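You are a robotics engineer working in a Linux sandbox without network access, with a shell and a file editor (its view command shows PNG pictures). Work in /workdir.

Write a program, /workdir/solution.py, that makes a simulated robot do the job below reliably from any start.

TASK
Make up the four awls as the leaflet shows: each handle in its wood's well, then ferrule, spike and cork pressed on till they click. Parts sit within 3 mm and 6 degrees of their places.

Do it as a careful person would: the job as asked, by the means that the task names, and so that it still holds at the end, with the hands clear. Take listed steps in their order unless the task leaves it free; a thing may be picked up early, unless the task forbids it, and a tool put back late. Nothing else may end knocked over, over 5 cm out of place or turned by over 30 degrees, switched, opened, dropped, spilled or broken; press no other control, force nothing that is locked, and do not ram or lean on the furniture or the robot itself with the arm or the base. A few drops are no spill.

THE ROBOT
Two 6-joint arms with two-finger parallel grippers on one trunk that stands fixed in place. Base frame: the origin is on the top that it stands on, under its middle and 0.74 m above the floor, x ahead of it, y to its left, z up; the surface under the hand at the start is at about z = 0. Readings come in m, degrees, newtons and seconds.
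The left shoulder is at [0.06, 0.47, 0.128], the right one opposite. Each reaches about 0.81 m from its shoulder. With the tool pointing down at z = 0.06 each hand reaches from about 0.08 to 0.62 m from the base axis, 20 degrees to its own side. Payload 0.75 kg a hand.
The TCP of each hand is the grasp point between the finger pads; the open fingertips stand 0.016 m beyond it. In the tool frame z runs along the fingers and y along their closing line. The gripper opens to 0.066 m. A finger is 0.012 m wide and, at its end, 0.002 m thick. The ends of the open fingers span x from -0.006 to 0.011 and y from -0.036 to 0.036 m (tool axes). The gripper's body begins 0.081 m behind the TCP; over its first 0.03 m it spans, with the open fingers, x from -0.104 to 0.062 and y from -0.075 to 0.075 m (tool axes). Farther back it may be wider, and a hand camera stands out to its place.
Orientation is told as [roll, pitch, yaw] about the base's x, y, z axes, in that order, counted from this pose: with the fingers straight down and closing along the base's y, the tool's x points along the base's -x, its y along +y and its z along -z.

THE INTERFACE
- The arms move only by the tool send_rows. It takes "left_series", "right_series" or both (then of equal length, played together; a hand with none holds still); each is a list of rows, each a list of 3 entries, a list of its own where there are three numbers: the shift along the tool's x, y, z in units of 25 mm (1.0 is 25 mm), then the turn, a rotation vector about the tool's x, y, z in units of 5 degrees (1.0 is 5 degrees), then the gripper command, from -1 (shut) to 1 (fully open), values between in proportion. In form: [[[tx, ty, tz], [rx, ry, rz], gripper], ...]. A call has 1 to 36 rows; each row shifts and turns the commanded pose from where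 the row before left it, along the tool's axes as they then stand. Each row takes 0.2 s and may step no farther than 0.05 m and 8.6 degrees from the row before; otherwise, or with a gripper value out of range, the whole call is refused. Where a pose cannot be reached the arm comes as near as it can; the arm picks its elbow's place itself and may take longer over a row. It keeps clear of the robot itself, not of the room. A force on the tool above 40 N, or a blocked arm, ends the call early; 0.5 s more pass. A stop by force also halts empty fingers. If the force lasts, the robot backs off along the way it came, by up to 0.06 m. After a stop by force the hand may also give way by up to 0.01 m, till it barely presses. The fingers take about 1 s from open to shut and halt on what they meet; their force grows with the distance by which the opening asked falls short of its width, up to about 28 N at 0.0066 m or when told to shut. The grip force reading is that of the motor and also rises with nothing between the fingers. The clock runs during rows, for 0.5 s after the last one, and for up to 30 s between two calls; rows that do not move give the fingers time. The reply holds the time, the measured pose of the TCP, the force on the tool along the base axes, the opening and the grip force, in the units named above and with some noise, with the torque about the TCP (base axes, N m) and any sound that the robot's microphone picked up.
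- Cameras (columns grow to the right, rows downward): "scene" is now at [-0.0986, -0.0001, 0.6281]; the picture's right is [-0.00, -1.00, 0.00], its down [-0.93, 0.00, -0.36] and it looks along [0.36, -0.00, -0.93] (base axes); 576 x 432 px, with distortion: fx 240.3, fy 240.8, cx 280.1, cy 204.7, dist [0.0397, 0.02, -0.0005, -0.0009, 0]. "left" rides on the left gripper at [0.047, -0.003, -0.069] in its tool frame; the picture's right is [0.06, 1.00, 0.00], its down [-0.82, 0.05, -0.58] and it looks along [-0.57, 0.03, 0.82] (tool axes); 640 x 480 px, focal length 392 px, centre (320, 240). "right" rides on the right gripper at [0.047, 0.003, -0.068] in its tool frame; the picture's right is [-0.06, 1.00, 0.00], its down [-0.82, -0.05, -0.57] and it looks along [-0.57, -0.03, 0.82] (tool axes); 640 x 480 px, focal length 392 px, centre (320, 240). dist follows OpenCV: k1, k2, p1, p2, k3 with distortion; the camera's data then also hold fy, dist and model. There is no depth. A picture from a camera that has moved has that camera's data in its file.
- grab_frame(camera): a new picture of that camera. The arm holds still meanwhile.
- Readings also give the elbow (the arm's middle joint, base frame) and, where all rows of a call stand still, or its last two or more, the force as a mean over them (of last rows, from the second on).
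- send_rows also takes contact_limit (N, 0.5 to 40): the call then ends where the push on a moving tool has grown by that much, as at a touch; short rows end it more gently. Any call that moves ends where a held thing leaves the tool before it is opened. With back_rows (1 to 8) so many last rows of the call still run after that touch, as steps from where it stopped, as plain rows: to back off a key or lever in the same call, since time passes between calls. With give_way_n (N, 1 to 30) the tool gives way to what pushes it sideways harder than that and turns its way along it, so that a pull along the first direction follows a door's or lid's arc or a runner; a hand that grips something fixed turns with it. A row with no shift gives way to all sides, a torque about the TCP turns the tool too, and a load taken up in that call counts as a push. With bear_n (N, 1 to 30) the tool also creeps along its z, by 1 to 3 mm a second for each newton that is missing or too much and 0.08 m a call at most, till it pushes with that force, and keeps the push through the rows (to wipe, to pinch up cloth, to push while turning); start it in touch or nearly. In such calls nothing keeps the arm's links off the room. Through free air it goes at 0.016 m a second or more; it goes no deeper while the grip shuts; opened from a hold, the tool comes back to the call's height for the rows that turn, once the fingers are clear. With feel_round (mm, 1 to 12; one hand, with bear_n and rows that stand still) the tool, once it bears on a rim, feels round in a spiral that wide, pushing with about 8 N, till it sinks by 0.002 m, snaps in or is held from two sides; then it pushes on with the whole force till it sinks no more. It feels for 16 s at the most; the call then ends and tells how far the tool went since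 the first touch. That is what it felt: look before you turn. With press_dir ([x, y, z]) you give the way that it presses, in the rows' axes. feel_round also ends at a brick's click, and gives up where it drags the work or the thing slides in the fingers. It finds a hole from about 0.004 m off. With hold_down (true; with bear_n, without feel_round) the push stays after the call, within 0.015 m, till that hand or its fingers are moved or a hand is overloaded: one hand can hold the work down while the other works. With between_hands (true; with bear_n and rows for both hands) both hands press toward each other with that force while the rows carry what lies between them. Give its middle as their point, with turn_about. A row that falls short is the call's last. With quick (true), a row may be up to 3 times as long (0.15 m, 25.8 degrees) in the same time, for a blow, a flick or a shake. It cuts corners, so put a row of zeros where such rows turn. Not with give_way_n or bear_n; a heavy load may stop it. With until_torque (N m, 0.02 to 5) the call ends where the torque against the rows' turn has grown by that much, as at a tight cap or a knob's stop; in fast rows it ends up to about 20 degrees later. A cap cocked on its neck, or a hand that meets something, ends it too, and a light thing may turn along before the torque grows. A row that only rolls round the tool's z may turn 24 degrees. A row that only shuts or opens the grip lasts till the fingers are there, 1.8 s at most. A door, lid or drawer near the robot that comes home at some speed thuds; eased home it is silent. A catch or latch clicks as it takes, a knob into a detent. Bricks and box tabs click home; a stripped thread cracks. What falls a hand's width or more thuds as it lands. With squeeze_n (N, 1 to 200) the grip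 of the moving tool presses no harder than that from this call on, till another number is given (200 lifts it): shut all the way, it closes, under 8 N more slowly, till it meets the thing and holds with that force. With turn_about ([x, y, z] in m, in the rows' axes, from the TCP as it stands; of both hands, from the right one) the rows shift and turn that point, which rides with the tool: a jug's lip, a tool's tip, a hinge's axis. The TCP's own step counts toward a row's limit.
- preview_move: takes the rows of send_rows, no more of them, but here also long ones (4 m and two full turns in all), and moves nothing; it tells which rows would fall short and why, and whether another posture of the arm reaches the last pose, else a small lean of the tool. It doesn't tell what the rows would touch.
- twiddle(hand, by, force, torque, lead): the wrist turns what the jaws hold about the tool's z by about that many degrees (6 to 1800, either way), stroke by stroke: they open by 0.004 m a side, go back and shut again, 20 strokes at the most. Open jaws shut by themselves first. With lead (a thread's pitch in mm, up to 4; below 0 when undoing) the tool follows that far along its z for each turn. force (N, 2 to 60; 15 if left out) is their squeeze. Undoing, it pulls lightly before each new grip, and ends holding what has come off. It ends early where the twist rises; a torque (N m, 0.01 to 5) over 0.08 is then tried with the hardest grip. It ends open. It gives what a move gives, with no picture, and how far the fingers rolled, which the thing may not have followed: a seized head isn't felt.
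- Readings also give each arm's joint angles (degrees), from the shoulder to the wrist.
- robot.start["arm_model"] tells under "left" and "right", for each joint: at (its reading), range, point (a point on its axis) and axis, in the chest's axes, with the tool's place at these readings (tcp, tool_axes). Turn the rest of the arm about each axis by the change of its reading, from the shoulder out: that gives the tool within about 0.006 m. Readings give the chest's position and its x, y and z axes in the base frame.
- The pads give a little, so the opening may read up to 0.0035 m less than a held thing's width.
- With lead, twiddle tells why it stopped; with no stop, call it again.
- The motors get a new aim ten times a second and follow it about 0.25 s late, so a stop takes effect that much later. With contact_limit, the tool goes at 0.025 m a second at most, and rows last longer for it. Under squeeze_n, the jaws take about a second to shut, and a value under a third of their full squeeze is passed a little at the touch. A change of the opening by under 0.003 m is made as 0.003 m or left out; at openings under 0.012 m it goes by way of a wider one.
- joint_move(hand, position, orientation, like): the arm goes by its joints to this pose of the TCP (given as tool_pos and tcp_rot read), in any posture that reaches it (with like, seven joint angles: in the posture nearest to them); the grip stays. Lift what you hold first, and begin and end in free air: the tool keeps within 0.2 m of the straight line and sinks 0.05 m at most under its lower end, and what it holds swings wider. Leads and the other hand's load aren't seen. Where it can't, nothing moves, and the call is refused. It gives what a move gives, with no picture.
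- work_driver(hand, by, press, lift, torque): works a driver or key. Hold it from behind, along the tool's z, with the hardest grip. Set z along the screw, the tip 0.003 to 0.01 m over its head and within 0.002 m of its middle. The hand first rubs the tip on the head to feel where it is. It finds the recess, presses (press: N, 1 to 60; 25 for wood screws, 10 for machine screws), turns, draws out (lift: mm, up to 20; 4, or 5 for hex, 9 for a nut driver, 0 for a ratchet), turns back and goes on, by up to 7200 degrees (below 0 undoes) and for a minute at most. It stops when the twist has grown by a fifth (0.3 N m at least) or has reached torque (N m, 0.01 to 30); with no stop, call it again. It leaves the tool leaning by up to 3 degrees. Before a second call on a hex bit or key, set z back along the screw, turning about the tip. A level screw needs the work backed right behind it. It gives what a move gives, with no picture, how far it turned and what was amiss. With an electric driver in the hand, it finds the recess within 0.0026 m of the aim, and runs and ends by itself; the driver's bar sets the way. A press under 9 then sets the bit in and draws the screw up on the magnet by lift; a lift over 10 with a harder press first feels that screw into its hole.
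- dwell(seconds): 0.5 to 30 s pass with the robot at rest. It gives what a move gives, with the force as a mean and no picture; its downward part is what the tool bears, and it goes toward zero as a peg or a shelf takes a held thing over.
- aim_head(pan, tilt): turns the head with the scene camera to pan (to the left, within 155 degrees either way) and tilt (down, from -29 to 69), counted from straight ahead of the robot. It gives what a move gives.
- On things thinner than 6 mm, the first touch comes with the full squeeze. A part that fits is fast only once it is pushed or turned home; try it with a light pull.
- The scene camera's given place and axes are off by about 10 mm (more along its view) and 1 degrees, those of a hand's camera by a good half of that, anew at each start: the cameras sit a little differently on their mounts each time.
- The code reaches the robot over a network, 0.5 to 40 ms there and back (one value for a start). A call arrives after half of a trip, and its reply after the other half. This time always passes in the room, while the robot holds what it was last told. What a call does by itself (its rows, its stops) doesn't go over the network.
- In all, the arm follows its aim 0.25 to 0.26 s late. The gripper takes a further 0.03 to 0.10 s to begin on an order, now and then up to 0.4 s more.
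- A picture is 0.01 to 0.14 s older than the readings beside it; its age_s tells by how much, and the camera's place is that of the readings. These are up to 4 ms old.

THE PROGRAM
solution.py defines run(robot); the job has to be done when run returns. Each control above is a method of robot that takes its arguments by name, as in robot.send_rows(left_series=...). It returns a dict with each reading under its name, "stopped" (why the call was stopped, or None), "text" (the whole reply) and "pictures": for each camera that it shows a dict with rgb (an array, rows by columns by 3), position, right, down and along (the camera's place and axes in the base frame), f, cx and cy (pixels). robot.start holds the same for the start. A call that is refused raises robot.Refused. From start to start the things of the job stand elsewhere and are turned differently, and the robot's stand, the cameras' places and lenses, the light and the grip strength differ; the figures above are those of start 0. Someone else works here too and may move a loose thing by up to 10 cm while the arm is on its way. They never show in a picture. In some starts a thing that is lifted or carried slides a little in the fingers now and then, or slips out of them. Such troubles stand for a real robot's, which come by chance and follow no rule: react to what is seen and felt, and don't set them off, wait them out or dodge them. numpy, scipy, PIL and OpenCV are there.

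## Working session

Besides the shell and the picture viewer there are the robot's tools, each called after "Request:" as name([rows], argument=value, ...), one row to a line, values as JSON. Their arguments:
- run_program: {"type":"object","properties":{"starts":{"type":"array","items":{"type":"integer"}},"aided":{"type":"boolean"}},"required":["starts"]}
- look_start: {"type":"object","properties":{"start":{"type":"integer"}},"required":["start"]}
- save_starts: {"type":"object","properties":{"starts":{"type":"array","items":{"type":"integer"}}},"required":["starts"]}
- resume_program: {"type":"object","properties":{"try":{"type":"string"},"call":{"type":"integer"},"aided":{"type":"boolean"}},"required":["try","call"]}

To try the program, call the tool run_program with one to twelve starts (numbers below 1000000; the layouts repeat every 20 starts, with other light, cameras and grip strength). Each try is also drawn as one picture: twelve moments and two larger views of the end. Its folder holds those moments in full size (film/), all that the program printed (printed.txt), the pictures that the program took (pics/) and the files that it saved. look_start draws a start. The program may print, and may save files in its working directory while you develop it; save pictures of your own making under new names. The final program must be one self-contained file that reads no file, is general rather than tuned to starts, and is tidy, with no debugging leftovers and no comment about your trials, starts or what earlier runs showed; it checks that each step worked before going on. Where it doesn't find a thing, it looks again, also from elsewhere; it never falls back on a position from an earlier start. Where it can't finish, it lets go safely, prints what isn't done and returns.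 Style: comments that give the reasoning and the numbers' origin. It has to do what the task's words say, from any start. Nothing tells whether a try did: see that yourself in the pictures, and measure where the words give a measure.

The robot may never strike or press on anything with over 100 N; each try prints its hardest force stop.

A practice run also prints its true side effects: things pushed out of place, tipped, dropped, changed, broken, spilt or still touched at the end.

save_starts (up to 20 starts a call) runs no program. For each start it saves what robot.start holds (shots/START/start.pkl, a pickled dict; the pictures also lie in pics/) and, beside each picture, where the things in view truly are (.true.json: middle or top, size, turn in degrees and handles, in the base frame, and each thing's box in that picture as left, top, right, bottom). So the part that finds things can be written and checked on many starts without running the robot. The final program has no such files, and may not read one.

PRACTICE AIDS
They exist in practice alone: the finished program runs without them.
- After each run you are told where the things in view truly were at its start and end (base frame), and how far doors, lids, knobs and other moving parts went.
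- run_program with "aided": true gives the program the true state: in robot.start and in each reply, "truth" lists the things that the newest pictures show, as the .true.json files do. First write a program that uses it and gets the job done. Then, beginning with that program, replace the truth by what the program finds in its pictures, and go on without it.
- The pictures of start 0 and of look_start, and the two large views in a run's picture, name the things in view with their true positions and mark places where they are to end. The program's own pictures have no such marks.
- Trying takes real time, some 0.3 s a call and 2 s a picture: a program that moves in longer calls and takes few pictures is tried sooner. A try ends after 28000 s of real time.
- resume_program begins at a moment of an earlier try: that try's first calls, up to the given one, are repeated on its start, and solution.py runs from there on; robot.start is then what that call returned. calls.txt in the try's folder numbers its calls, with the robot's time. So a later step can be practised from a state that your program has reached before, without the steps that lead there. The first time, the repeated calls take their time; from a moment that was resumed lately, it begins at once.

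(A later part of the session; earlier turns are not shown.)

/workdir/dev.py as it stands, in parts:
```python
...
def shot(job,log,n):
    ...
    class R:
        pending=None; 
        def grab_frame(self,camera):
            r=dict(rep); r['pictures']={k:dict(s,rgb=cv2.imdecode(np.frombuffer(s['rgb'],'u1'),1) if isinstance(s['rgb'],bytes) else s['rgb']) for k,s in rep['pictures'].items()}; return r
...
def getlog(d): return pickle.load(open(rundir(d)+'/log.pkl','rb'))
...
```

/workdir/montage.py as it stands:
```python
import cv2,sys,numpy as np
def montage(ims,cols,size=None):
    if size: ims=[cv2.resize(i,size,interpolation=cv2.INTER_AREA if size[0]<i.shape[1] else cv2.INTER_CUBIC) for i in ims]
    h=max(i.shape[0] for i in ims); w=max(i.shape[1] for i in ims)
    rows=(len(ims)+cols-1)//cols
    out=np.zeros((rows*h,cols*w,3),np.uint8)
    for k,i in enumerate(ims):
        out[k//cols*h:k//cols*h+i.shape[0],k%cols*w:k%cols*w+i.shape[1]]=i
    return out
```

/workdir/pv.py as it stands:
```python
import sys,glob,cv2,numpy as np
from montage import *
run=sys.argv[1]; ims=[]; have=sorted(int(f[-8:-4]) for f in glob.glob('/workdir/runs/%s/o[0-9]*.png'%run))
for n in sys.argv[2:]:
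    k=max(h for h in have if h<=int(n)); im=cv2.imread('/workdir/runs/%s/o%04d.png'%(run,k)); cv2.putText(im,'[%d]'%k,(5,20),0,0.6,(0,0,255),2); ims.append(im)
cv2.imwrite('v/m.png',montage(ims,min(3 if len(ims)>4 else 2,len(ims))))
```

```bash
cd /workdir && awk -F'[][]' '$2>=317 && $2<=465' runs/033_start1/printed.txt | grep -v "slid \[" | grep -v "look " | cut -c1-150
```

```text
[317] costs [3.1 3.7 3.7 3.6 3.1 3.1 3.7 5.2 3.7 3.7 4.5 6.3 2.9 2.9 3.7 5.2] 4
[317] costs [5.2 6.0 6.5 5.2] 1
[317] plan spike [ 504.9 -143.1   53.6] right 5.18 50 to [365.3 189.7]
[320] base 0.99 part 0.97 [ 0.2 60.2  6.0] [ 0.3 -0.4]
[320] see spike 0.97
[320] approach spike True [0.6 0.7 0.0 0.0 0.0 0.0]
[322]   slid spike block 0.86 0.86
[322] base 0.86 part 0.97 [ 0.1 60.0  5.1] [ 0.6 -0.3]
[322] see spike 0.97
[322] approach spike False [-0.1 -0.6 -0.9  0.0  0.0  0.0]
[323] trim [-0.4  0.1 -0.0]
[324] grip spike 3.40
[327] held 0.88 [ 1.7  0.2  0.1  0.1 -1.3  0.0]
[327] stop True [365.3 189.7  66.5] [ 0.0 -0.0  1.0] 2.87 q [65.3 61.3 34.2 -5.6 35.8  9.3]
[329] held 0.77 [ 0.3  0.2 -0.4 -0.6  0.1 -0.0]
[331] held 0.80 [ 0.1  0.3 -0.2 -0.0  0.0 -0.0]
[331] line up [-0.8 -1.4 -3.3] axis [-0.2 -0.2]
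[333] held 0.80 [ 0.0  0.0 -0.0  0.0 -0.0 -0.0]
[333] line up [-1.1 -2.1 -0.3] axis [-0.1 -0.4]
[334] dipped 0 [ 0.8  0.5 -3.3] [-0.6, 0.2, -0.9]
[335] held 0.86 [-0.0 -0.2  0.1 -0.2  0.1 -0.0]
[335] dipped seen [ 1.3  1.5 -2.3]
[337] held 0.78 [ 0.2  0.6 -0.5 -0.1  0.0  0.0]
[337] line up [-2.5 -4.9  0.4] axis [-0.3 -0.3]
[339] held 0.80 [ 0.2  0.1 -0.1 -0.2  0.0 -0.0]
[339] line up [-0.5 -2.0  2.4] axis [-0.1  0.1]
[341] held 0.77 [ 0.0  0.2 -0.1  0.3 -0.1  0.0]
[342] dipped 0 [ 0.8 -0.2 -3.1] [-0.8, -3.2, -0.6]
[343] held 0.85 [-0.1 -0.3  0.3  0.0 -0.0 -0.0]
[343] dipped seen [ 1.2  0.6 -2.0]
[345] held 0.82 [-0.0  0.2 -0.1  0.2 -0.1  0.0]
[345] line up [-2.2 -2.0 -0.6] axis [-0.9 -0.6]
[347] held 0.81 [ 0.1  0.1 -0.0  0.1 -0.1 -0.0]
[347] line up [-0.9 -1.6 -4.9] axis [-0.3 -0.3]
[349] held 0.82 [ 0.0 -0.1 -0.2 -0.3  0.1  0.0]
[350] dipped 1.50 [ 0.5  1.3 -3.9] [-2.8, -8.7, -2.6]
[351] held 0.82 [ 0.1  0.2  0.3  0.3 -0.1 -0.0]
[351] dipped seen [ 0.9  2.7 -2.6]
[353] held 0.80 [-0.1 -0.2 -0.2 -0.0  0.0  0.0]
[353] line up [-2.6 -4.5 -0.0] axis [-0.4 -0.4]
[355] held 0.81 [ 0.0  0.0  0.1 -0.0  0.0 -0.0]
[355] line up [-1.6 -1.5  4.9] axis [-0.1 -0.1]
[357] held 0.85 [-0.1 -0.4  0.1 -0.5  0.2 -0.0]
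[358] dipped -1.50 [-0.5 -2.3 -1.5] [-4.1, -7.4, -2.0]
[359] held 0.87 [-0.1 -0.1  0.2 -0.2  0.1 -0.0]
[359] dipped seen [-0.0 -1.3 -0.8]
[361] held 0.82 [ 0.1  0.2 -0.1  0.1 -0.1  0.0]
[361] line up [-1.8 -0.9 -2.7] axis [0.2 0.8]
[363] held 0.80 [ 0.0  0.0 -0.1  0.1 -0.1  0.0]
[363] line up [-1.4 -1.7  0.2] axis [-0.2 -0.1]
[364] dipped 3 [ 1.1  3.9 -1.6] [1.6, 2.9, 0.8]
[365] held 0.79 [-0.0 -0.1 -0.0 -0.4  0.2 -0.0]
[365] dipped seen [ 1.8  5.1 -0.7]
[367] held 0.78 [-0.0  0.1  0.0  0.0 -0.0  0.0]
[367] line up [-2.5 -6.4  1.7] axis [-0.3 -0.2]
[369] held 0.80 [ 0.0  0.0 -0.0 -0.0  0.0  0.0]
[369] line up [-0.9 -2.2  1.8] axis [-0.1 -0.1]
[370] dipped -3 [-0.8 -2.6 -2.3] [2.8, 5.8, 0.9]
[371] held 0.85 [ 0.0 -0.1  0.6  0.0  0.0 -0.0]
[371] dipped seen [-0.3 -1.4 -0.8]
[372] SETBACK the spike would not go in
[374] stop True [365.3 189.7  66.5] [ 0.0 -0.0  1.0] 4.19 q [ 62.3  59.7  37.9  13.1  32.4 -14.5]
[376] held 0.84 [-0.1 -0.7 -0.2 -1.7  0.3  0.0]
[378] held 0.83 [-0.2 -0.6  0.3 -0.7  0.3 -0.0]
[378] line up [-1.4 -0.7 -2.5] axis [-0.1  0.6]
[379] dipped 0 [ 0.7 -0.7 -2.0] [2.7, 5.1, 1.9]
[380] held 0.84 [-0.2 -0.5  0.3 -0.6  0.2  0.0]
[380] dipped seen [ 0.7  0.1 -1.1]
[382] held 0.84 [-0.2 -0.5  0.4 -0.8  0.3 -0.0]
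[382] line up [-1.2  0.2 -0.0] axis [0.4 2.1]
[384] held 0.83 [-0.2 -0.7  0.2 -1.0  0.3  0.0]
[384] line up [ 0.1 -0.5 -0.1] axis [0.2 0.7]
[385] dipped 0 [ 1.2 -0.4 -2.8] [1.2, 3.5, -0.3]
[386] held 0.84 [-0.1 -0.2  0.6 -0.5  0.2 -0.0]
[386] dipped seen [ 1.7  0.7 -1.5]
[388] held 0.88 [-0.3 -0.8 -0.1 -0.7  0.2  0.0]
[388] line up [-2.5 -2.3 -1.3] axis [0.1 1.6]
[390] held 0.87 [-0.2 -0.5  0.2 -0.3  0.1  0.0]
[390] line up [-0.0 -1.5 -1.4] axis [ 0.0 -0.1]
[391] dipped 1.50 [ 0.0  1.0 -0.1] [2.1, 2.3, 0.8]
[392] held 0.91 [-0.1 -0.3  0.4 -0.8  0.3  0.0]
[392] dipped seen [0.0 2.0 0.8]
[394] held 0.90 [-0.1 -0.4  0.2 -0.5  0.2  0.0]
[394] line up [-1.0 -1.9  0.4] axis [0.2 1.3]
[395] dipped -1.50 [ 0.2 -0.9  0.8] [1.1, 0.5, 0.0]
[396] held 0.88 [-0.1 -0.4  0.1 -1.0  0.3  0.0]
[396] dipped seen [0.2 0.2 1.5]
[398] held 0.87 [-0.1 -0.4  0.1 -0.5  0.1 -0.0]
[398] line up [-2.0  0.1 -0.7] axis [0.5 3.7]
[400] held 0.90 [-0.0 -0.1  0.1  0.2 -0.1 -0.0]
[400] line up [ 0.3 -2.5 -1.5] axis [ 0.1 -0.6]
[401] dipped 3 [1.5 2.3 0.5] [2.7, 4.4, 0.6]
[402] held 0.89 [-0.1 -0.1  0.2 -0.3  0.2  0.0]
[402] dipped seen [1.8 3.4 1.7]
[404] held 0.88 [-0.0 -0.3 -0.1 -0.1 -0.0 -0.0]
[404] line up [-3.2 -3.9 -1.2] axis [-0.5 -0.4]
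[406] held 0.88 [-0.1 -0.2  0.1 -0.1  0.1 -0.0]
[406] line up [-0.6 -0.5 -1.7] axis [-0.1 -0.2]
[407] dipped -3 [-1.0 -2.7  0.2] [0.7, 0.9, 0.4]
[408] held 0.86 [-0.1 -0.1  0.1 -0.3  0.1 -0.0]
[408] dipped seen [-0.9 -1.6  1.4]
[409] SETBACK the spike would not go in
[411] stop True [365.3 189.7  66.5] [ 0.0 -0.0  1.0] 8.39 q [ 58.7  58.3  47.4  55.1  24.1 -61.3]
[413] held 0.78 [-0.0  0.1 -0.4 -0.6  0.1  0.0]
[415] held 0.78 [ 0.0  0.3  0.1 -0.2  0.1 -0.0]
[415] line up [-2.0 -1.2 -2.9] axis [-0.1 -0.0]
[417] held 0.77 [ 0.0  0.1 -0.1  0.1  0.0 -0.0]
[417] line up [-1.4 -0.4  0.3] axis [-0.1 -0.3]
[418] dipped 0 [-0.3 -0.9  0.2] [-2.9, -4.1, 0.3]
[419] held 0.77 [ 0.0  0.3  0.0  0.0  0.0 -0.0]
[419] dipped seen [0.2 0.4 0.9]
[421] held 0.77 [ 0.0  0.2  0.0  0.1 -0.0  0.0]
[421] line up [-0.2 -2.2 -1.2] axis [ 0.1 -0.5]
[422] dipped 0 [-0.1 -0.8  0.4] [1.6, 1.6, -0.6]
[423] held 0.81 [-0.0  0.0 -0.1 -0.3  0.0  0.0]
[423] dipped seen [0.3 0.6 1.5]
[425] held 0.83 [ 0.0  0.1  0.1  0.7 -0.1  0.0]
[425] line up [-0.0 -1.1  0.9] axis [-0.8  0.1]
[426] dipped 1.50 [0.8 0.7 0.3] [-3.2, -3.9, 0.7]
[427] held 0.75 [ 0.0  0.1 -0.1 -0.1  0.0 -0.0]
[427] dipped seen [1.0 2.3 1.2]
[429] held 0.75 [ 0.0  0.1 -0.1 -0.1  0.0 -0.0]
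[429] line up [-1.7 -2.3 -0.3] axis [-0.5  0.2]
[430] dipped -1.50 [-0.1 -3.0 -2.6] [-1.3, -1.9, -0.5]
[431] held 0.77 [ 0.1  1.1  0.9  0.6 -0.2  0.0]
[431] dipped seen [-0.1 -0.1 -0.6]
[433] held 0.81 [-0.0 -1.0 -0.9 -0.9  0.0 -0.0]
[433] line up [-0.6  0.4 -1.0] axis [-1.9  1.8]
[435] held 0.84 [-0.0  0.1  0.0  0.9 -0.0 -0.0]
[435] line up [-0.1 -1.2 -0.2] axis [-0.0 -0.9]
[436] dipped 3 [0.8 1.9 0.2] [-2.5, -3.4, 3.0]
[437] held 0.72 [-0.0 -0.1 -0.0 -0.3  0.2  0.0]
[437] dipped seen [0.9 2.7 1.1]
[439] held 0.78 [ 0.0 -0.1 -0.1 -0.1 -0.0  0.0]
[439] line up [-1.3 -3.6 -0.7] axis [ 1.3 -1.4]
[441] held 0.72 [ 0.0  0.0  0.1 -0.1 -0.0  0.0]
[441] line up [-1.6 -0.9 -0.3] axis [-0.1  0.2]
[442] dipped -3 [ 0.0 -4.2 -4.7] [-2.3, -3.0, -1.2]
[443] held 0.71 [ 0.0 -0.2 -0.0 -0.2 -0.0 -0.0]
[443] dipped seen [ 0.4 -3.1 -4.0]
[444] lowered [ 0.7 -0.1 19.5] [1.5, 2.1, 3.5]
[445] lowered [ 1.7  2.2 19.5] [-1.6, -1.3, 1.5]
[445] SETBACK the spike stuck on its way in
[447] stop False [367.2  -2.2  66.2] [ 0.0 -0.0  1.0] 38.36 q [  35.9   57.7   48.9   63.5   88.1 -107.9]
[449] held 0.83 [ 0.2 -0.4  0.3  0.9  1.3  0.0]
[451] held 0.88 [ 0.8 -0.8 -1.1  0.8  0.7  0.0]
[451] line up [-1.7 -0.5 -3.7] axis [ 0.3 -1.1]
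[453] held 0.89 [-0.0  0.0 -0.4  1.0  0.9  0.0]
[453] line up [ 0.0 -0.5 -1.8] axis [ 0.8 -1.0]
[454] dipped 0 [ 0.0 -1.2 -2.4] [0.4, 0.9, -0.2]
[455] held 0.87 [-0.2  0.2  0.2  0.4  0.4 -0.0]
[455] dipped seen [-0.4  0.8 -1.1]
[457] held 0.93 [-0.1  0.1 -0.4  0.4  0.4  0.0]
[457] line up [ 0.5 -1.8 -1.4] axis [ 1.6 -1.9]
[459] held 0.92 [-0.2  0.3 -0.2  0.4  0.4  0.0]
[459] line up [-0.3 -1.5 -1.6] axis [ 0.1 -0.7]
[460] dipped 0 [-0.5 -1.6 -4.7] [-1.3, -1.0, -1.5]
[461] held 0.91 [-0.1  0.1 -0.1  0.4  0.3 -0.0]
[461] dipped seen [-0.6  0.9 -4.3]
[462] lowered [ 0.0 -1.4  1.7] [1.0, 0.1, -0.9]
[464] costs [1.5 7.1 7.7 7.1] 1
[464] plan spike [367.2  -2.9 113.9] left 1.46 10 to [365.3 189.7]
```

```bash
cd /workdir && awk -F'[][]' '$2>=721 && $2<=826' runs/033_start1/printed.txt | grep -v "slid \[" | grep -v "look " | cut -c1-150
```

```text
[721] costs [3.8] 1
[721] plan cork [192.8 -90.5   8.3] right 3.78 -55 to [365.8 125.8]
[725] see cork 0.99
[725] approach cork True [ 1.0  0.5 -0.0 -0.0  0.0 -0.4]
[727] see cork 1.00
[727] approach cork False [-0.1 -0.1 -0.0 -0.0  0.0 -0.0]
[728] trim [-0.6  1.3  1.1]
[729] trim [-0.5  0.2  0.5]
[730] grip cork 14.60
[733] held 0.94 [ 0.4  0.3  0.5  0.2  1.4 -1.1]
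[733] stop True [365.8 125.8 143.3] [-0.0 -0.0  1.0] 3.47 q [  72.6   49.8   50.3  -51.7   47.2 -110.6]
[735]   slid handle 0.72 0.75
[735] held 0.90 [ 0.0  0.0 -0.1  0.1  0.1 -0.0]
[737]   slid handle 0.81 0.81
[737] held 0.97 [-0.0  0.0  0.2  0.3 -0.4  0.0]
[737] line up [ 4.6 -2.7  0.0] axis [-0.4 -0.4]
[739]   slid handle 0.88 0.88
[739] held 0.81 [-0.0  0.0 -0.0  0.0  0.1 -0.0]
[739] line up [ 2.0 -3.1 -2.0] axis [ 0.1 -0.4]
[741]   slid handle 0.89 0.89
[741] held 0.94 [ 0.0 -0.0 -0.0 -0.2  0.0 -0.0]
[742] dipped 0 [ 1.0 -0.2  1.9] [-0.4, -4.7, 0.5]
[743]   slid handle 0.89 0.89
[743] held 0.86 [-0.0  0.0 -0.2 -0.1  0.3 -0.0]
[743] dipped seen [-1.2  1.3  1.1]
[745]   slid handle 0.82 0.82
[745] held 0.89 [ 0.0  0.0 -0.0  0.2 -0.1  0.0]
[745] line up [ 2.1 -3.1  0.6] axis [-0.8  0.1]
[747]   slid handle 0.89 0.89
[747] held 0.92 [ 0.0 -0.0 -0.0 -0.2  0.1 -0.0]
[747] line up [ 3.9 -2.6  3.2] axis [0.1 0.4]
[749]   slid handle 0.87 0.87
[749] held 0.86 [ 0.0  0.0  0.0  0.2 -0.1  0.0]
[750] dipped 0 [ 1.0 -0.1  1.7] [0.4, 1.0, 0.8]
[751] held 0.94 [ 0.0 -0.0 -0.2 -0.3  0.3 -0.0]
[751] dipped seen [-0.6  0.5  0.9]
[753] held 0.84 [-0.0  0.0  0.0  0.2 -0.0  0.0]
[753] line up [ 1.3 -2.4  2.0] axis [-0.6  0.8]
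[755]   slid handle 0.89 0.89
[755] held 0.87 [ 0.0 -0.0  0.0 -0.0 -0.2  0.0]
[755] line up [ 2.1 -1.3  1.3] axis [-0.2 -0.1]
[756] dipped 1.50 [2.8 0.3 2.0] [0.9, 1.4, 2.6]
[757]   slid handle 0.81 0.81
[757] held 0.90 [-0.0  0.0  0.1  0.2 -0.1  0.0]
[757] dipped seen [0.4 1.2 1.2]
[759]   slid handle 0.87 0.87
[759] held 0.91 [-0.0 -0.0 -0.0 -0.1  0.1 -0.0]
[759] line up [-0.4 -2.3  1.1] axis [-2.1  0.7]
[761]   slid handle 0.81 0.81
[761] held 0.88 [ 0.0 -0.0  0.1  0.1 -0.2  0.0]
[761] line up [ 2.3 -2.0  1.6] axis [-0.3  0.2]
[763]   slid handle 0.85 0.85
[763] held 0.86 [-0.0 -0.0 -0.1 -0.1  0.1 -0.0]
[764] dipped -1.50 [-0.6 -0.8  1.8] [-1.5, -5.6, 0.8]
[765]   slid handle 0.88 0.88
[765] held 0.90 [ 0.0 -0.0  0.0  0.0 -0.1  0.0]
[765] dipped seen [-1.7  1.2  1.1]
[767] held 0.95 [-0.0  0.0 -0.1 -0.1  0.2 -0.0]
[767] line up [ 3.5 -2.3 -0.9] axis [0.3 0.0]
[769]   slid handle 0.85 0.85
[769] held 0.86 [ 0.0  0.0 -0.0  0.0  0.0 -0.0]
[769] line up [ 1.8 -2.7  0.7] axis [ 0.0 -0.2]
[771]   slid handle 0.84 0.84
[771] held 0.87 [ 0.0 -0.0 -0.1 -0.1  0.1 -0.0]
[772] dipped 3 [ 3.6  1.7 -3.4] [0.8, 1.6, -0.2]
[773] held 0.86 [-0.0 -0.0  0.2  0.1 -0.3  0.0]
[773] dipped seen [ 2.4  3.7 -3.8]
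[774] lowered [3.8 3.3 1.1] [0.4, 0.7, -0.3]
[775] !! None thud
[776] press plan left 0.28 5.00
[776] press plan right 2.35 45.00
[780] new cork None [484.5 263.6   8.3] False [  0.9   0.9   1.0 105.0   0.9]
[780]   slid handle 0.84 0.84
[780]   slid cork 0.12 0.06
[780] base 0.84 part 0.12 [  0.0   0.0 133.0] [0.0 0.0]
[780] see cork 0.12
[780] SETBACK the cork was not seen
[780] press plan left 0.82 0.00
[780] press plan right 2.14 40.00
[782]   slid handle 0.72 0.73
[782]   slid cork 0.48 0.45
[782] base 0.72 part 0.48 [  0.0   0.0 133.0] [0.0 0.0]
[782] see cork 0.48
[782] SETBACK the cork was not seen
[782] press plan left 1.64 5.00
[782] press plan right 2.54 40.00
[784]   slid handle 0.64 0.77
[784]   slid cork 0.10 0.09
[784] base 0.77 part 0.10 [  0.0   0.0 133.0] [0.0 0.0]
[784] see cork 0.10
[784] forget cork [369.9 126.1 154.9]
[784] SETBACK the cork was not seen
[784] costs [8.5] 225
[784] plan cork [484.5 263.6   8.3] left 8.48 -70 to [369.6 126.2]
[786] see cork 1.00
[786] approach cork True [-0.5  1.4 -0.0 -0.0 -0.0  0.2]
[788] see cork 0.99
[788] approach cork False [-0.5  0.0  0.0  0.0  0.0 -0.2]
[789] trim [ 0.3 -0.4  0.2]
[790] grip cork 15.30
[793] held 0.99 [ 0.3  0.6  2.0  0.3 -0.9 -0.0]
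[793] stop False [169.0 -10.4   8.7] [ 0.5  0.9 -0.0] 7.00 q [-69.7  36.2  87.8 -24.2  42.2  64.0]
[796] held 0.97 [ 0.1  0.2 -0.0  0.5 -0.3 -0.3]
[798] held 0.99 [ 0.1  0.1  0.0  0.1 -0.1 -0.0]
[799] lowered [0.4 0.3 0.9] [-0.2, -0.4, -1.7]
[801] costs [3.3] 1
[801] plan cork [175.0   0.0   8.3] left 3.29 -55 to [369.6 126.2]
[803] see cork 1.00
[803] approach cork True [ 1.8  1.0 -0.0  0.0  0.0  0.6]
[805] see cork 1.00
[805] approach cork False [ 0.1  0.1  0.0 -0.0 -0.0 -0.1]
[806] trim [ 0.0 -0.0 -0.1]
[807] grip cork 14.80
[810] held 0.94 [ 0.1 -1.0  0.8 -1.2  0.8  1.2]
[810] stop True [369.6 126.2 142.9] [ 0.0 -0.0  1.0] 3.11 q [-62.0   9.8 110.3  69.9  30.2  87.1]
[812]   slid handle 0.83 0.83
[812] held 0.95 [ 0.1 -0.0  0.1 -0.2 -0.1  0.0]
[814]   slid handle 0.73 0.73
[814] held 0.91 [-0.0 -0.0 -0.0 -0.0  0.0  0.0]
[814] line up [-1.5  1.1 -3.2] axis [-0.1  0.3]
[816]   slid handle 0.74 0.74
[816] held 0.88 [ 0.0  0.0 -0.1  0.0  0.1  0.0]
[816] line up [ 0.2  0.2 -1.5] axis [-0.0  0.1]
[817] dipped 0 [-0.4  0.6 -6.0] [-1.2, 1.2, 0.0]
[818] held 0.94 [ 0.0  0.0 -0.1  0.0  0.2  0.0]
[818] dipped seen [ 0.4  0.5 -5.7]
[819] lowered [0.7 0.3 2.2] [-0.2, -1.0, 0.2]
[820] lowered [ 0.8 -0.6  2.3] [-0.3, -0.2, -0.5]
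[822] press plan left 1.75 -10.00
[822] press plan right 2.93 40.00
[824]   slid handle 0.66 0.64
[824] base 0.66 part 0.67 [ -0.0  -0.3 133.0] [0.4 1.1]
[824] see cork 0.67
[824] approach cork True [1.6 2.4 0.1 0.0 0.0 0.0]
[826]   slid handle 0.41 0.52
[826] base 0.41 part 0.48 [ -0.0  -0.3 133.0] [0.4 1.1]
[826] see cork 0.48
[826] SETBACK the cork was not seen
```

```bash
cd /workdir && awk -F'[][]' '$2>=534 && $2<=597' runs/033_start0/printed.txt | grep -v "slid \[" | grep -v "look " | cut -c1-150
```

```text
[534] costs [7.0] 225
[534] plan cork [187.0  15.9   8.3] left 7.02 100 to [319.4  65.9]
[538] see cork 0.95
[538] approach cork True [ 0.4 -0.5 -0.0 -0.0  0.0  0.2]
[540] see cork 0.97
[540] approach cork False [ 0.4 -0.2  0.0  0.0 -0.0 -0.0]
[541] trim [ 1.2 -0.6 -0.3]
[542] trim [ 0.1 -0.1  0.2]
[543] grip cork 14.90
[546] held searched 0.41 0.66
[546] held 0.66 [-1.2  0.5  2.9 -0.9 -3.4  0.4]
[546] stop False [159.4 224.1   8.7] [ 0.3 -1.0 -0.0] 6.80 q [-66.8   6.8 129.4  -3.8  33.2   8.6]
[548] held searched 0.68 0.68
[548] held 0.68 [ 0.0 -0.1 -0.0  0.0  0.0 -0.1]
[550] held searched 0.64 0.64
[550] held 0.64 [-0.0 -0.0 -0.1 -0.0 -0.0  0.1]
[551] lowered [-0.9  1.5  2.3] [-2.2, 0.6, 7.2]
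[552] lowered [-0.7  1.1  2.0] [-2.1, 0.9, 3.9]
[554] costs [3.2] 1
[554] plan cork [162.5 212.5   8.3] left 3.25 55 to [319.4  65.9]
[556] see cork 1.00
[556] approach cork True [ 0.8  0.6 -0.0 -0.0  0.0 -0.1]
[558] see cork 1.00
[558] approach cork False [-0.2 -0.1 -0.0 -0.0  0.0 -0.1]
[559] trim [ 0.6 -0.1 -0.6]
[560] grip cork 14.90
[563] held 0.92 [ 0.1 -0.4 -0.5 -0.2 -0.1  0.3]
[563] stop True [319.4  65.9 142.7] [ 0.0 -0.1  1.0] 2.67 q [-38.6  21.9  91.3 -59.2  57.4  92.3]
[565] held 0.90 [-0.3 -0.1 -0.0 -0.5  0.8  0.1]
[567] held 0.93 [-0.1  0.1  0.0 -0.0  0.3 -0.0]
[567] line up [-2.4  0.0  1.7] axis [ 0.4 -0.3]
[568] dipped 0 [-0.9 -2.5  0.7] [-0.7, 1.7, 5.8]
[569] held 0.85 [-0.0  0.0  0.0 -0.4  0.2  0.0]
[569] dipped seen [ 0.5 -1.9 -0.3]
[571] held 0.85 [ 0.0 -0.0 -0.0  0.1 -0.1 -0.0]
[571] line up [-0.1  1.7  4.1] axis [ 1.6 -0.1]
[573] held 0.89 [-0.0  0.1 -0.0  0.1  0.0  0.0]
[573] line up [-1.8 -0.5  2.1] axis [ 0.1 -0.3]
[574] dipped 0 [-0.4 -1.8  0.9] [-3.3, 2.4, 2.6]
[575] held 0.85 [-0.0 -0.0  0.0 -0.2  0.1  0.0]
[575] dipped seen [ 0.6 -1.3 -0.2]
[577] held 0.84 [-0.0 -0.0  0.0 -0.2  0.0 -0.0]
[577] line up [-0.7  1.1  1.0] axis [1.2 0.4]
[578] dipped 1.50 [-0.8 -1.6 -7.9] [-0.1, -0.1, -1.0]
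[579] held 0.86 [ 0.2 -0.0 -0.1  0.6 -0.6 -0.0]
[579] dipped seen [ 0.5 -1.0 -8.7]
[580] lowered [ 0.0 -2.4 -1.2] [-2.0, 1.1, -1.1]
[582] press plan left 0.41 5.00
[582] press plan right 0.83 20.00
[584] new cork None [385.7  21.1   8.3] False [  0.9   1.0   0.9 101.0   0.9]
[584]   slid handle 0.90 0.90
[584]   slid cork 0.56 0.54
[584] base 0.90 part 0.56 [  0.3   0.0 133.1] [-1.1 -0.2]
[584] see cork 0.56
[584] approach cork True [0.1 0.0 0.2 0.0 0.0 0.0]
[586]   slid handle 0.80 0.80
[586]   slid cork 0.56 0.54
[586] base 0.80 part 0.56 [  0.1  -0.3 133.6] [-6.3 -1.8]
[586] see cork 0.80
[586] approach cork False [-4.2  0.3  0.2  0.0  0.0  0.0]
[587] trim [0.6 0.0 0.1]
[589] press 3 [-0.4  0.7 -5.5] [0.5, -0.4, 1.6] 0.00 False
[590] press 6 [-0.1  1.1 -9.3] [0.6, 0.2, 0.0] 0.00 False
[594] SETBACK the cork did not click
[594] press plan left 0.86 5.00
[594] press plan right 1.24 20.00
[596]   slid handle 0.72 0.71
[596]   slid cork 0.52 0.49
[596] base 0.72 part 0.49 [  0.1  -0.3 133.6] [-6.3 -1.8]
[596] see cork 0.49
[596] SETBACK the cork was not seen
[596] press plan left 1.60 10.00
[596] press plan right 1.60 20.00
```

```bash
cd /workdir && python pv.py 033_start1 735 741 743 763 771 773 && cp v/m.png v/m1.png && python pv.py 033_start0 565 567 569 575 577 579
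```

```text
(no output)
```

View /workdir/v/m1.png

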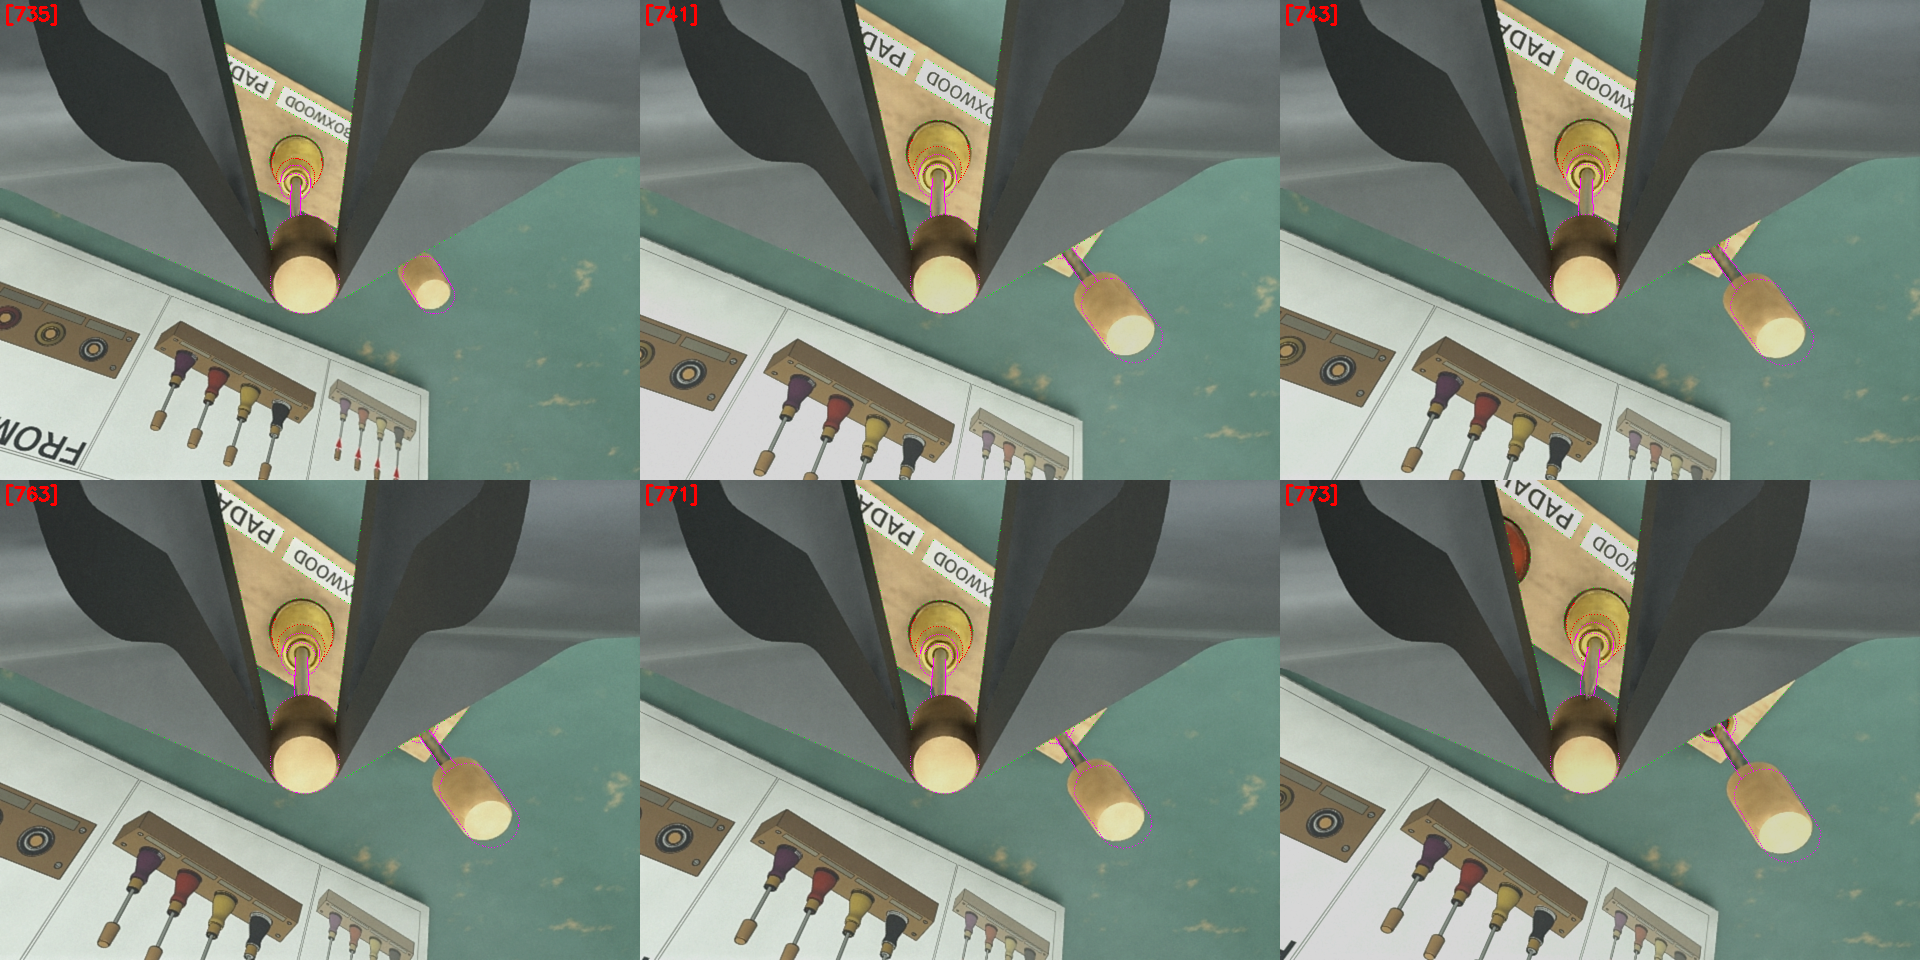

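View /workdir/v/m.png

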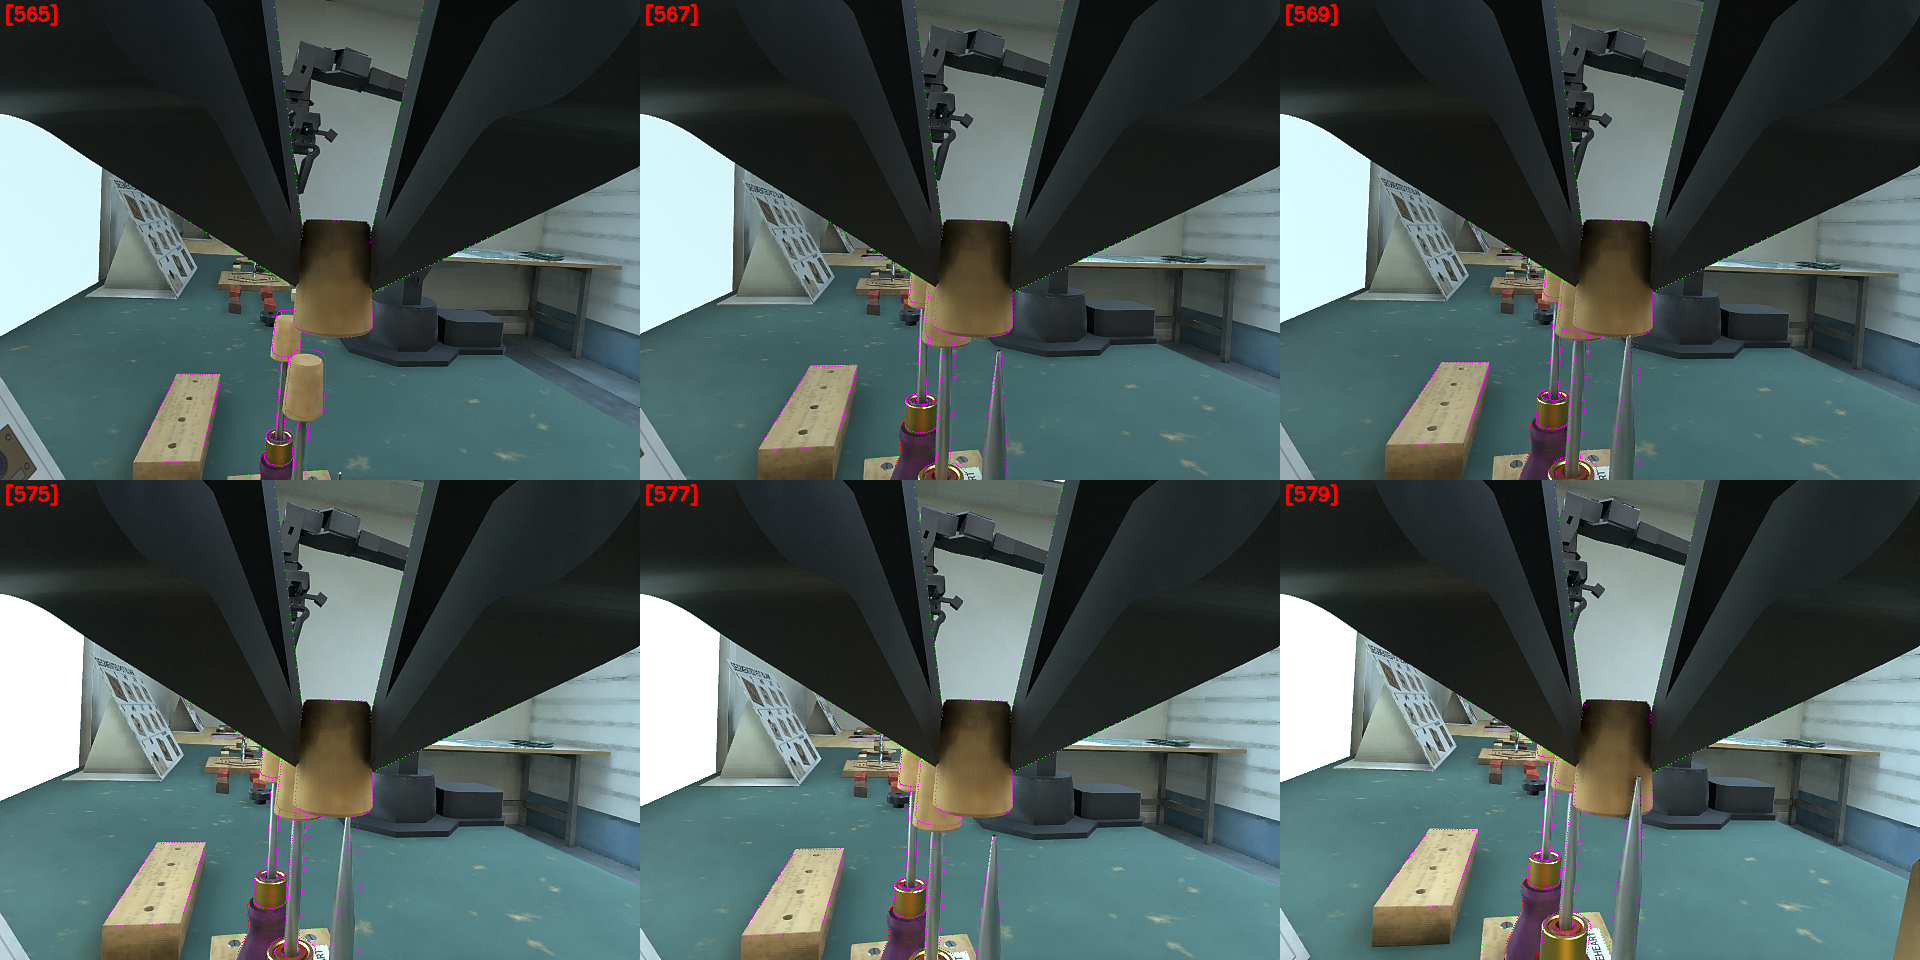

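```bash
cd /workdir && cat > t_tilt.py <<'E'
from dev import *
for run in ('033_start0','033_start1'):
    log=getlog(run); last={}
    print(run)
    for n in log:
        tr=log[n][2].get('truth') if log[n][0]=='grab_frame' else None
        if not tr: continue
        if n<60 and not last: print(tr[3]); last[0]=1
        hs=[t for t in tr if 'handle' in t['name'] and t['centre'][2]<0.055 and t['centre'][2]>0.047]
        for h in hs:
            on=[t for t in tr if t is not h and np.hypot(*(np.array(t['centre'])-h['centre'])[:2])<0.012 and t['centre'][2]>0.07 and ('spike' in t['name'] or 'cork' in t['name'])]
            key=tuple((t['name'][:5],tuple(np.round(np.array(t['centre'])*1e3).astype(int)),t.get('tilt')) for t in [h]+on)
            if on and last.get(h['name'])!=key and any(np.abs(np.array(k[1][:2])-key[0][1][:2]).max()>1 for k in key) and abs(on[0]['centre'][2]-0.112)<0.002:
                print(n,h['name'][:8],[(k[1],k[2]) for k in key].__repr__().replace('np.int64',''))
            last[h['name']]=key
E
python t_tilt.py | cut -c1-200 | head -70
```

```text
033_start0
{'name': 'purpleheart handle', 'centre': [0.224, 0.299, 0.04], 'size': [0.034, 0.034, 0.08], 'yaw': 80.0, 'tilt': 0, 'foot_top_z': [0.0, 0.08]}
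436 padauk h [(((318), (8), (50)), 0), (((318), (8), (112)), 0), (((319), (2), (223)), 3)]
438 padauk h [(((318), (8), (50)), 0), (((318), (8), (112)), 0), (((317), (6), (176)), 3)]
440 padauk h [(((318), (8), (50)), 0), (((318), (8), (112)), 0), (((316), (12), (178)), 3)]
442 padauk h [(((318), (8), (50)), 0), (((318), (8), (112)), 0), (((317), (13), (170)), 3)]
444 padauk h [(((318), (8), (50)), 0), (((318), (8), (112)), 0), (((316), (13), (177)), 4)]
446 padauk h [(((318), (8), (50)), 0), (((318), (9), (112)), 0), (((318), (11), (167)), 2)]
514 purplehe [(((318), (-56), (50)), 0), (((318), (-56), (112)), 0), (((322), (-61), (220)), 1)]
516 purplehe [(((318), (-56), (50)), 0), (((318), (-56), (112)), 0), (((314), (-56), (173)), 1)]
518 purplehe [(((317), (-56), (50)), 1), (((316), (-56), (112)), 1), (((314), (-55), (162)), 2)]
567 boxwood  [(((318), (72), (50)), 0), (((318), (72), (112)), 0), (((322), (64), (173)), 1)]
569 boxwood  [(((318), (72), (50)), 1), (((319), (71), (112)), 1), (((321), (62), (170)), 1)]
571 boxwood  [(((318), (72), (50)), 0), (((318), (72), (112)), 0), (((320), (62), (171)), 1)]
573 boxwood  [(((318), (72), (50)), 0), (((318), (72), (112)), 0), (((321), (64), (173)), 1)]
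575 boxwood  [(((319), (72), (50)), 1), (((319), (71), (112)), 1), (((321), (63), (170)), 1)]
577 boxwood  [(((318), (72), (50)), 0), (((318), (72), (112)), 0), (((321), (63), (174)), 0)]
579 boxwood  [(((318), (72), (50)), 0), (((318), (72), (112)), 0), (((321), (63), (161)), 2)]
033_start1
{'name': 'purpleheart handle', 'centre': [0.249, 0.162, 0.04], 'size': [0.034, 0.034, 0.08], 'yaw': -71.0, 'tilt': 0, 'foot_top_z': [0.0, 0.08]}
658 blackwoo [(((368), (186), (50)), 0), (((368), (186), (112)), 0), (((369), (189), (178)), 2)]
660 blackwoo [(((368), (186), (50)), 0), (((368), (186), (112)), 0), (((368), (189), (175)), 4)]
664 blackwoo [(((368), (186), (50)), 1), (((368), (187), (112)), 1), (((369), (189), (167)), 1)]
697 purplehe [(((368), (-6), (50)), 0), (((368), (-6), (112)), 0), (((369), (-12), (220)), 4)]
735 boxwood  [(((368), (122), (50)), 0), (((368), (122), (112)), 0), (((357), (121), (217)), 1)]
737 boxwood  [(((368), (122), (50)), 0), (((368), (122), (112)), 0), (((369), (126), (174)), 1)]
739 boxwood  [(((368), (122), (50)), 0), (((368), (122), (112)), 0), (((371), (126), (176)), 1)]
741 boxwood  [(((368), (122), (50)), 0), (((368), (122), (112)), 0), (((370), (126), (170)), 1)]
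743 boxwood  [(((368), (122), (50)), 0), (((368), (123), (112)), 0), (((372), (125), (170)), 2)]
745 boxwood  [(((368), (122), (50)), 0), (((368), (122), (112)), 0), (((371), (126), (174)), 2)]
747 boxwood  [(((368), (122), (50)), 0), (((368), (122), (112)), 0), (((369), (125), (171)), 1)]
749 boxwood  [(((368), (122), (50)), 0), (((368), (122), (112)), 0), (((371), (126), (170)), 1)]
751 boxwood  [(((368), (122), (50)), 0), (((368), (123), (112)), 0), (((372), (124), (170)), 2)]
753 boxwood  [(((368), (122), (50)), 0), (((368), (122), (112)), 0), (((371), (125), (172)), 2)]
755 boxwood  [(((368), (122), (50)), 0), (((368), (122), (112)), 0), (((371), (124), (173)), 1)]
757 boxwood  [(((368), (123), (50)), 0), (((368), (123), (112)), 0), (((374), (125), (170)), 3)]
759 boxwood  [(((368), (122), (50)), 0), (((368), (122), (112)), 0), (((373), (126), (173)), 3)]
761 boxwood  [(((368), (122), (50)), 0), (((368), (122), (112)), 0), (((371), (125), (172)), 1)]
763 boxwood  [(((368), (122), (50)), 0), (((368), (122), (112)), 0), (((372), (126), (171)), 1)]
765 boxwood  [(((368), (122), (50)), 0), (((368), (122), (112)), 0), (((371), (124), (170)), 0)]
767 boxwood  [(((368), (122), (50)), 0), (((368), (122), (112)), 0), (((370), (125), (175)), 1)]
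769 boxwood  [(((368), (122), (50)), 0), (((368), (122), (112)), 0), (((371), (126), (173)), 1)]
771 boxwood  [(((368), (122), (50)), 0), (((368), (122), (112)), 0), (((370), (126), (173)), 1)]
773 boxwood  [(((368), (122), (50)), 0), (((368), (122), (112)), 0), (((375), (127), (165)), 4)]
812 boxwood  [(((368), (122), (50)), 0), (((368), (122), (112)), 0), (((366), (125), (217)), 2)]
814 boxwood  [(((368), (122), (50)), 0), (((368), (122), (112)), 0), (((372), (120), (177)), 1)]
816 boxwood  [(((368), (122), (50)), 0), (((368), (122), (112)), 0), (((372), (121), (175)), 1)]
818 boxwood  [(((369), (122), (50)), 1), (((369), (122), (112)), 1), (((372), (121), (163)), 1)]
```

```bash
cd /workdir && cat > t_tr.py <<'E'
from dev import *
run,a,b=sys.argv[1],int(sys.argv[2]),int(sys.argv[3]); names=sys.argv[4:]
log=getlog(run); last=None
for n in log:
    if not a<=n<=b: continue
    tr=log[n][2].get('truth') if log[n][0]=='grab_frame' else None
    if not tr: continue
    out=[(t['name'][:5],(np.array(t['centre'])*1e3).round().astype(int).tolist(),t.get('tilt'),int(round(t['foot_top_z'][0]*1e3))) for t in tr if any(k in t['name'] for k in names) and (t['centre'][2]>0.06 or 'handle' in t['name'])]
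    print(n,*out)
E
python t_tr.py 033_start1 327 446 "blackwood" spike | cut -c1-140 | awk 'NR<=22 || NR%3==0'; python pv.py 033_start1 329 333 335 343 380 419
```

```text
327 ('black', [368, 186, 50], 0, 10) ('steel', [480, -146, 123], 1, 77)
329 ('black', [368, 186, 50], 0, 10) ('steel', [356, 164, 187], 0, 141)
331 ('black', [368, 186, 50], 0, 10) ('steel', [368, 185, 146], 0, 100)
333 ('black', [368, 186, 50], 0, 10) ('steel', [368, 185, 143], 0, 97)
335 ('black', [368, 186, 50], 0, 10) ('steel', [369, 185, 135], 1, 89)
337 ('black', [368, 186, 50], 0, 10) ('steel', [369, 187, 143], 1, 97)
339 ('black', [368, 186, 50], 0, 10) ('steel', [367, 184, 141], 0, 95)
341 ('black', [368, 186, 50], 0, 10) ('steel', [366, 183, 142], 1, 96)
343 ('black', [368, 186, 50], 0, 10) ('steel', [368, 183, 136], 0, 90)
345 ('black', [368, 186, 50], 0, 10) ('steel', [369, 184, 144], 1, 98)
347 ('black', [368, 186, 50], 0, 10) ('steel', [367, 184, 148], 0, 102)
349 ('black', [368, 186, 50], 0, 10) ('steel', [367, 184, 146], 1, 100)
351 ('black', [368, 186, 50], 0, 10) ('steel', [368, 185, 136], 1, 90)
353 ('black', [368, 186, 50], 0, 10) ('steel', [369, 186, 143], 0, 97)
355 ('black', [368, 186, 50], 0, 10) ('steel', [368, 184, 138], 0, 92)
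357 ('black', [368, 186, 50], 0, 10) ('steel', [367, 183, 140], 1, 94)
359 ('black', [368, 186, 50], 0, 10) ('steel', [367, 183, 137], 1, 91)
361 ('black', [368, 186, 50], 0, 10) ('steel', [369, 184, 146], 0, 100)
363 ('black', [368, 186, 50], 0, 10) ('steel', [368, 184, 143], 1, 97)
365 ('black', [368, 186, 50], 0, 10) ('steel', [368, 187, 137], 1, 91)
367 ('black', [368, 186, 50], 0, 10) ('steel', [369, 188, 141], 1, 95)
369 ('black', [368, 186, 50], 0, 10) ('steel', [367, 184, 141], 1, 95)
376 ('black', [368, 186, 50], 0, 10) ('steel', [361, 160, 189], 2, 143)
382 ('black', [368, 186, 50], 0, 10) ('steel', [368, 183, 142], 3, 96)
388 ('black', [369, 186, 50], 1, 10) ('steel', [370, 185, 142], 5, 96)
394 ('black', [368, 186, 50], 0, 10) ('steel', [368, 184, 139], 7, 93)
400 ('black', [368, 186, 50], 0, 10) ('steel', [367, 183, 141], 11, 95)
406 ('black', [368, 186, 50], 0, 10) ('steel', [368, 182, 141], 11, 95)
415 ('black', [368, 186, 50], 0, 10) ('steel', [369, 181, 142], 12, 96)
421 ('black', [368, 186, 50], 0, 10) ('steel', [368, 181, 140], 12, 95)
427 ('black', [368, 186, 50], 0, 10) ('steel', [368, 182, 135], 11, 90)
433 ('black', [368, 186, 50], 1, 10) ('steel', [367, 180, 140], 10, 94)
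439 ('black', [368, 186, 50], 0, 10) ('steel', [370, 182, 140], 13, 95)
```

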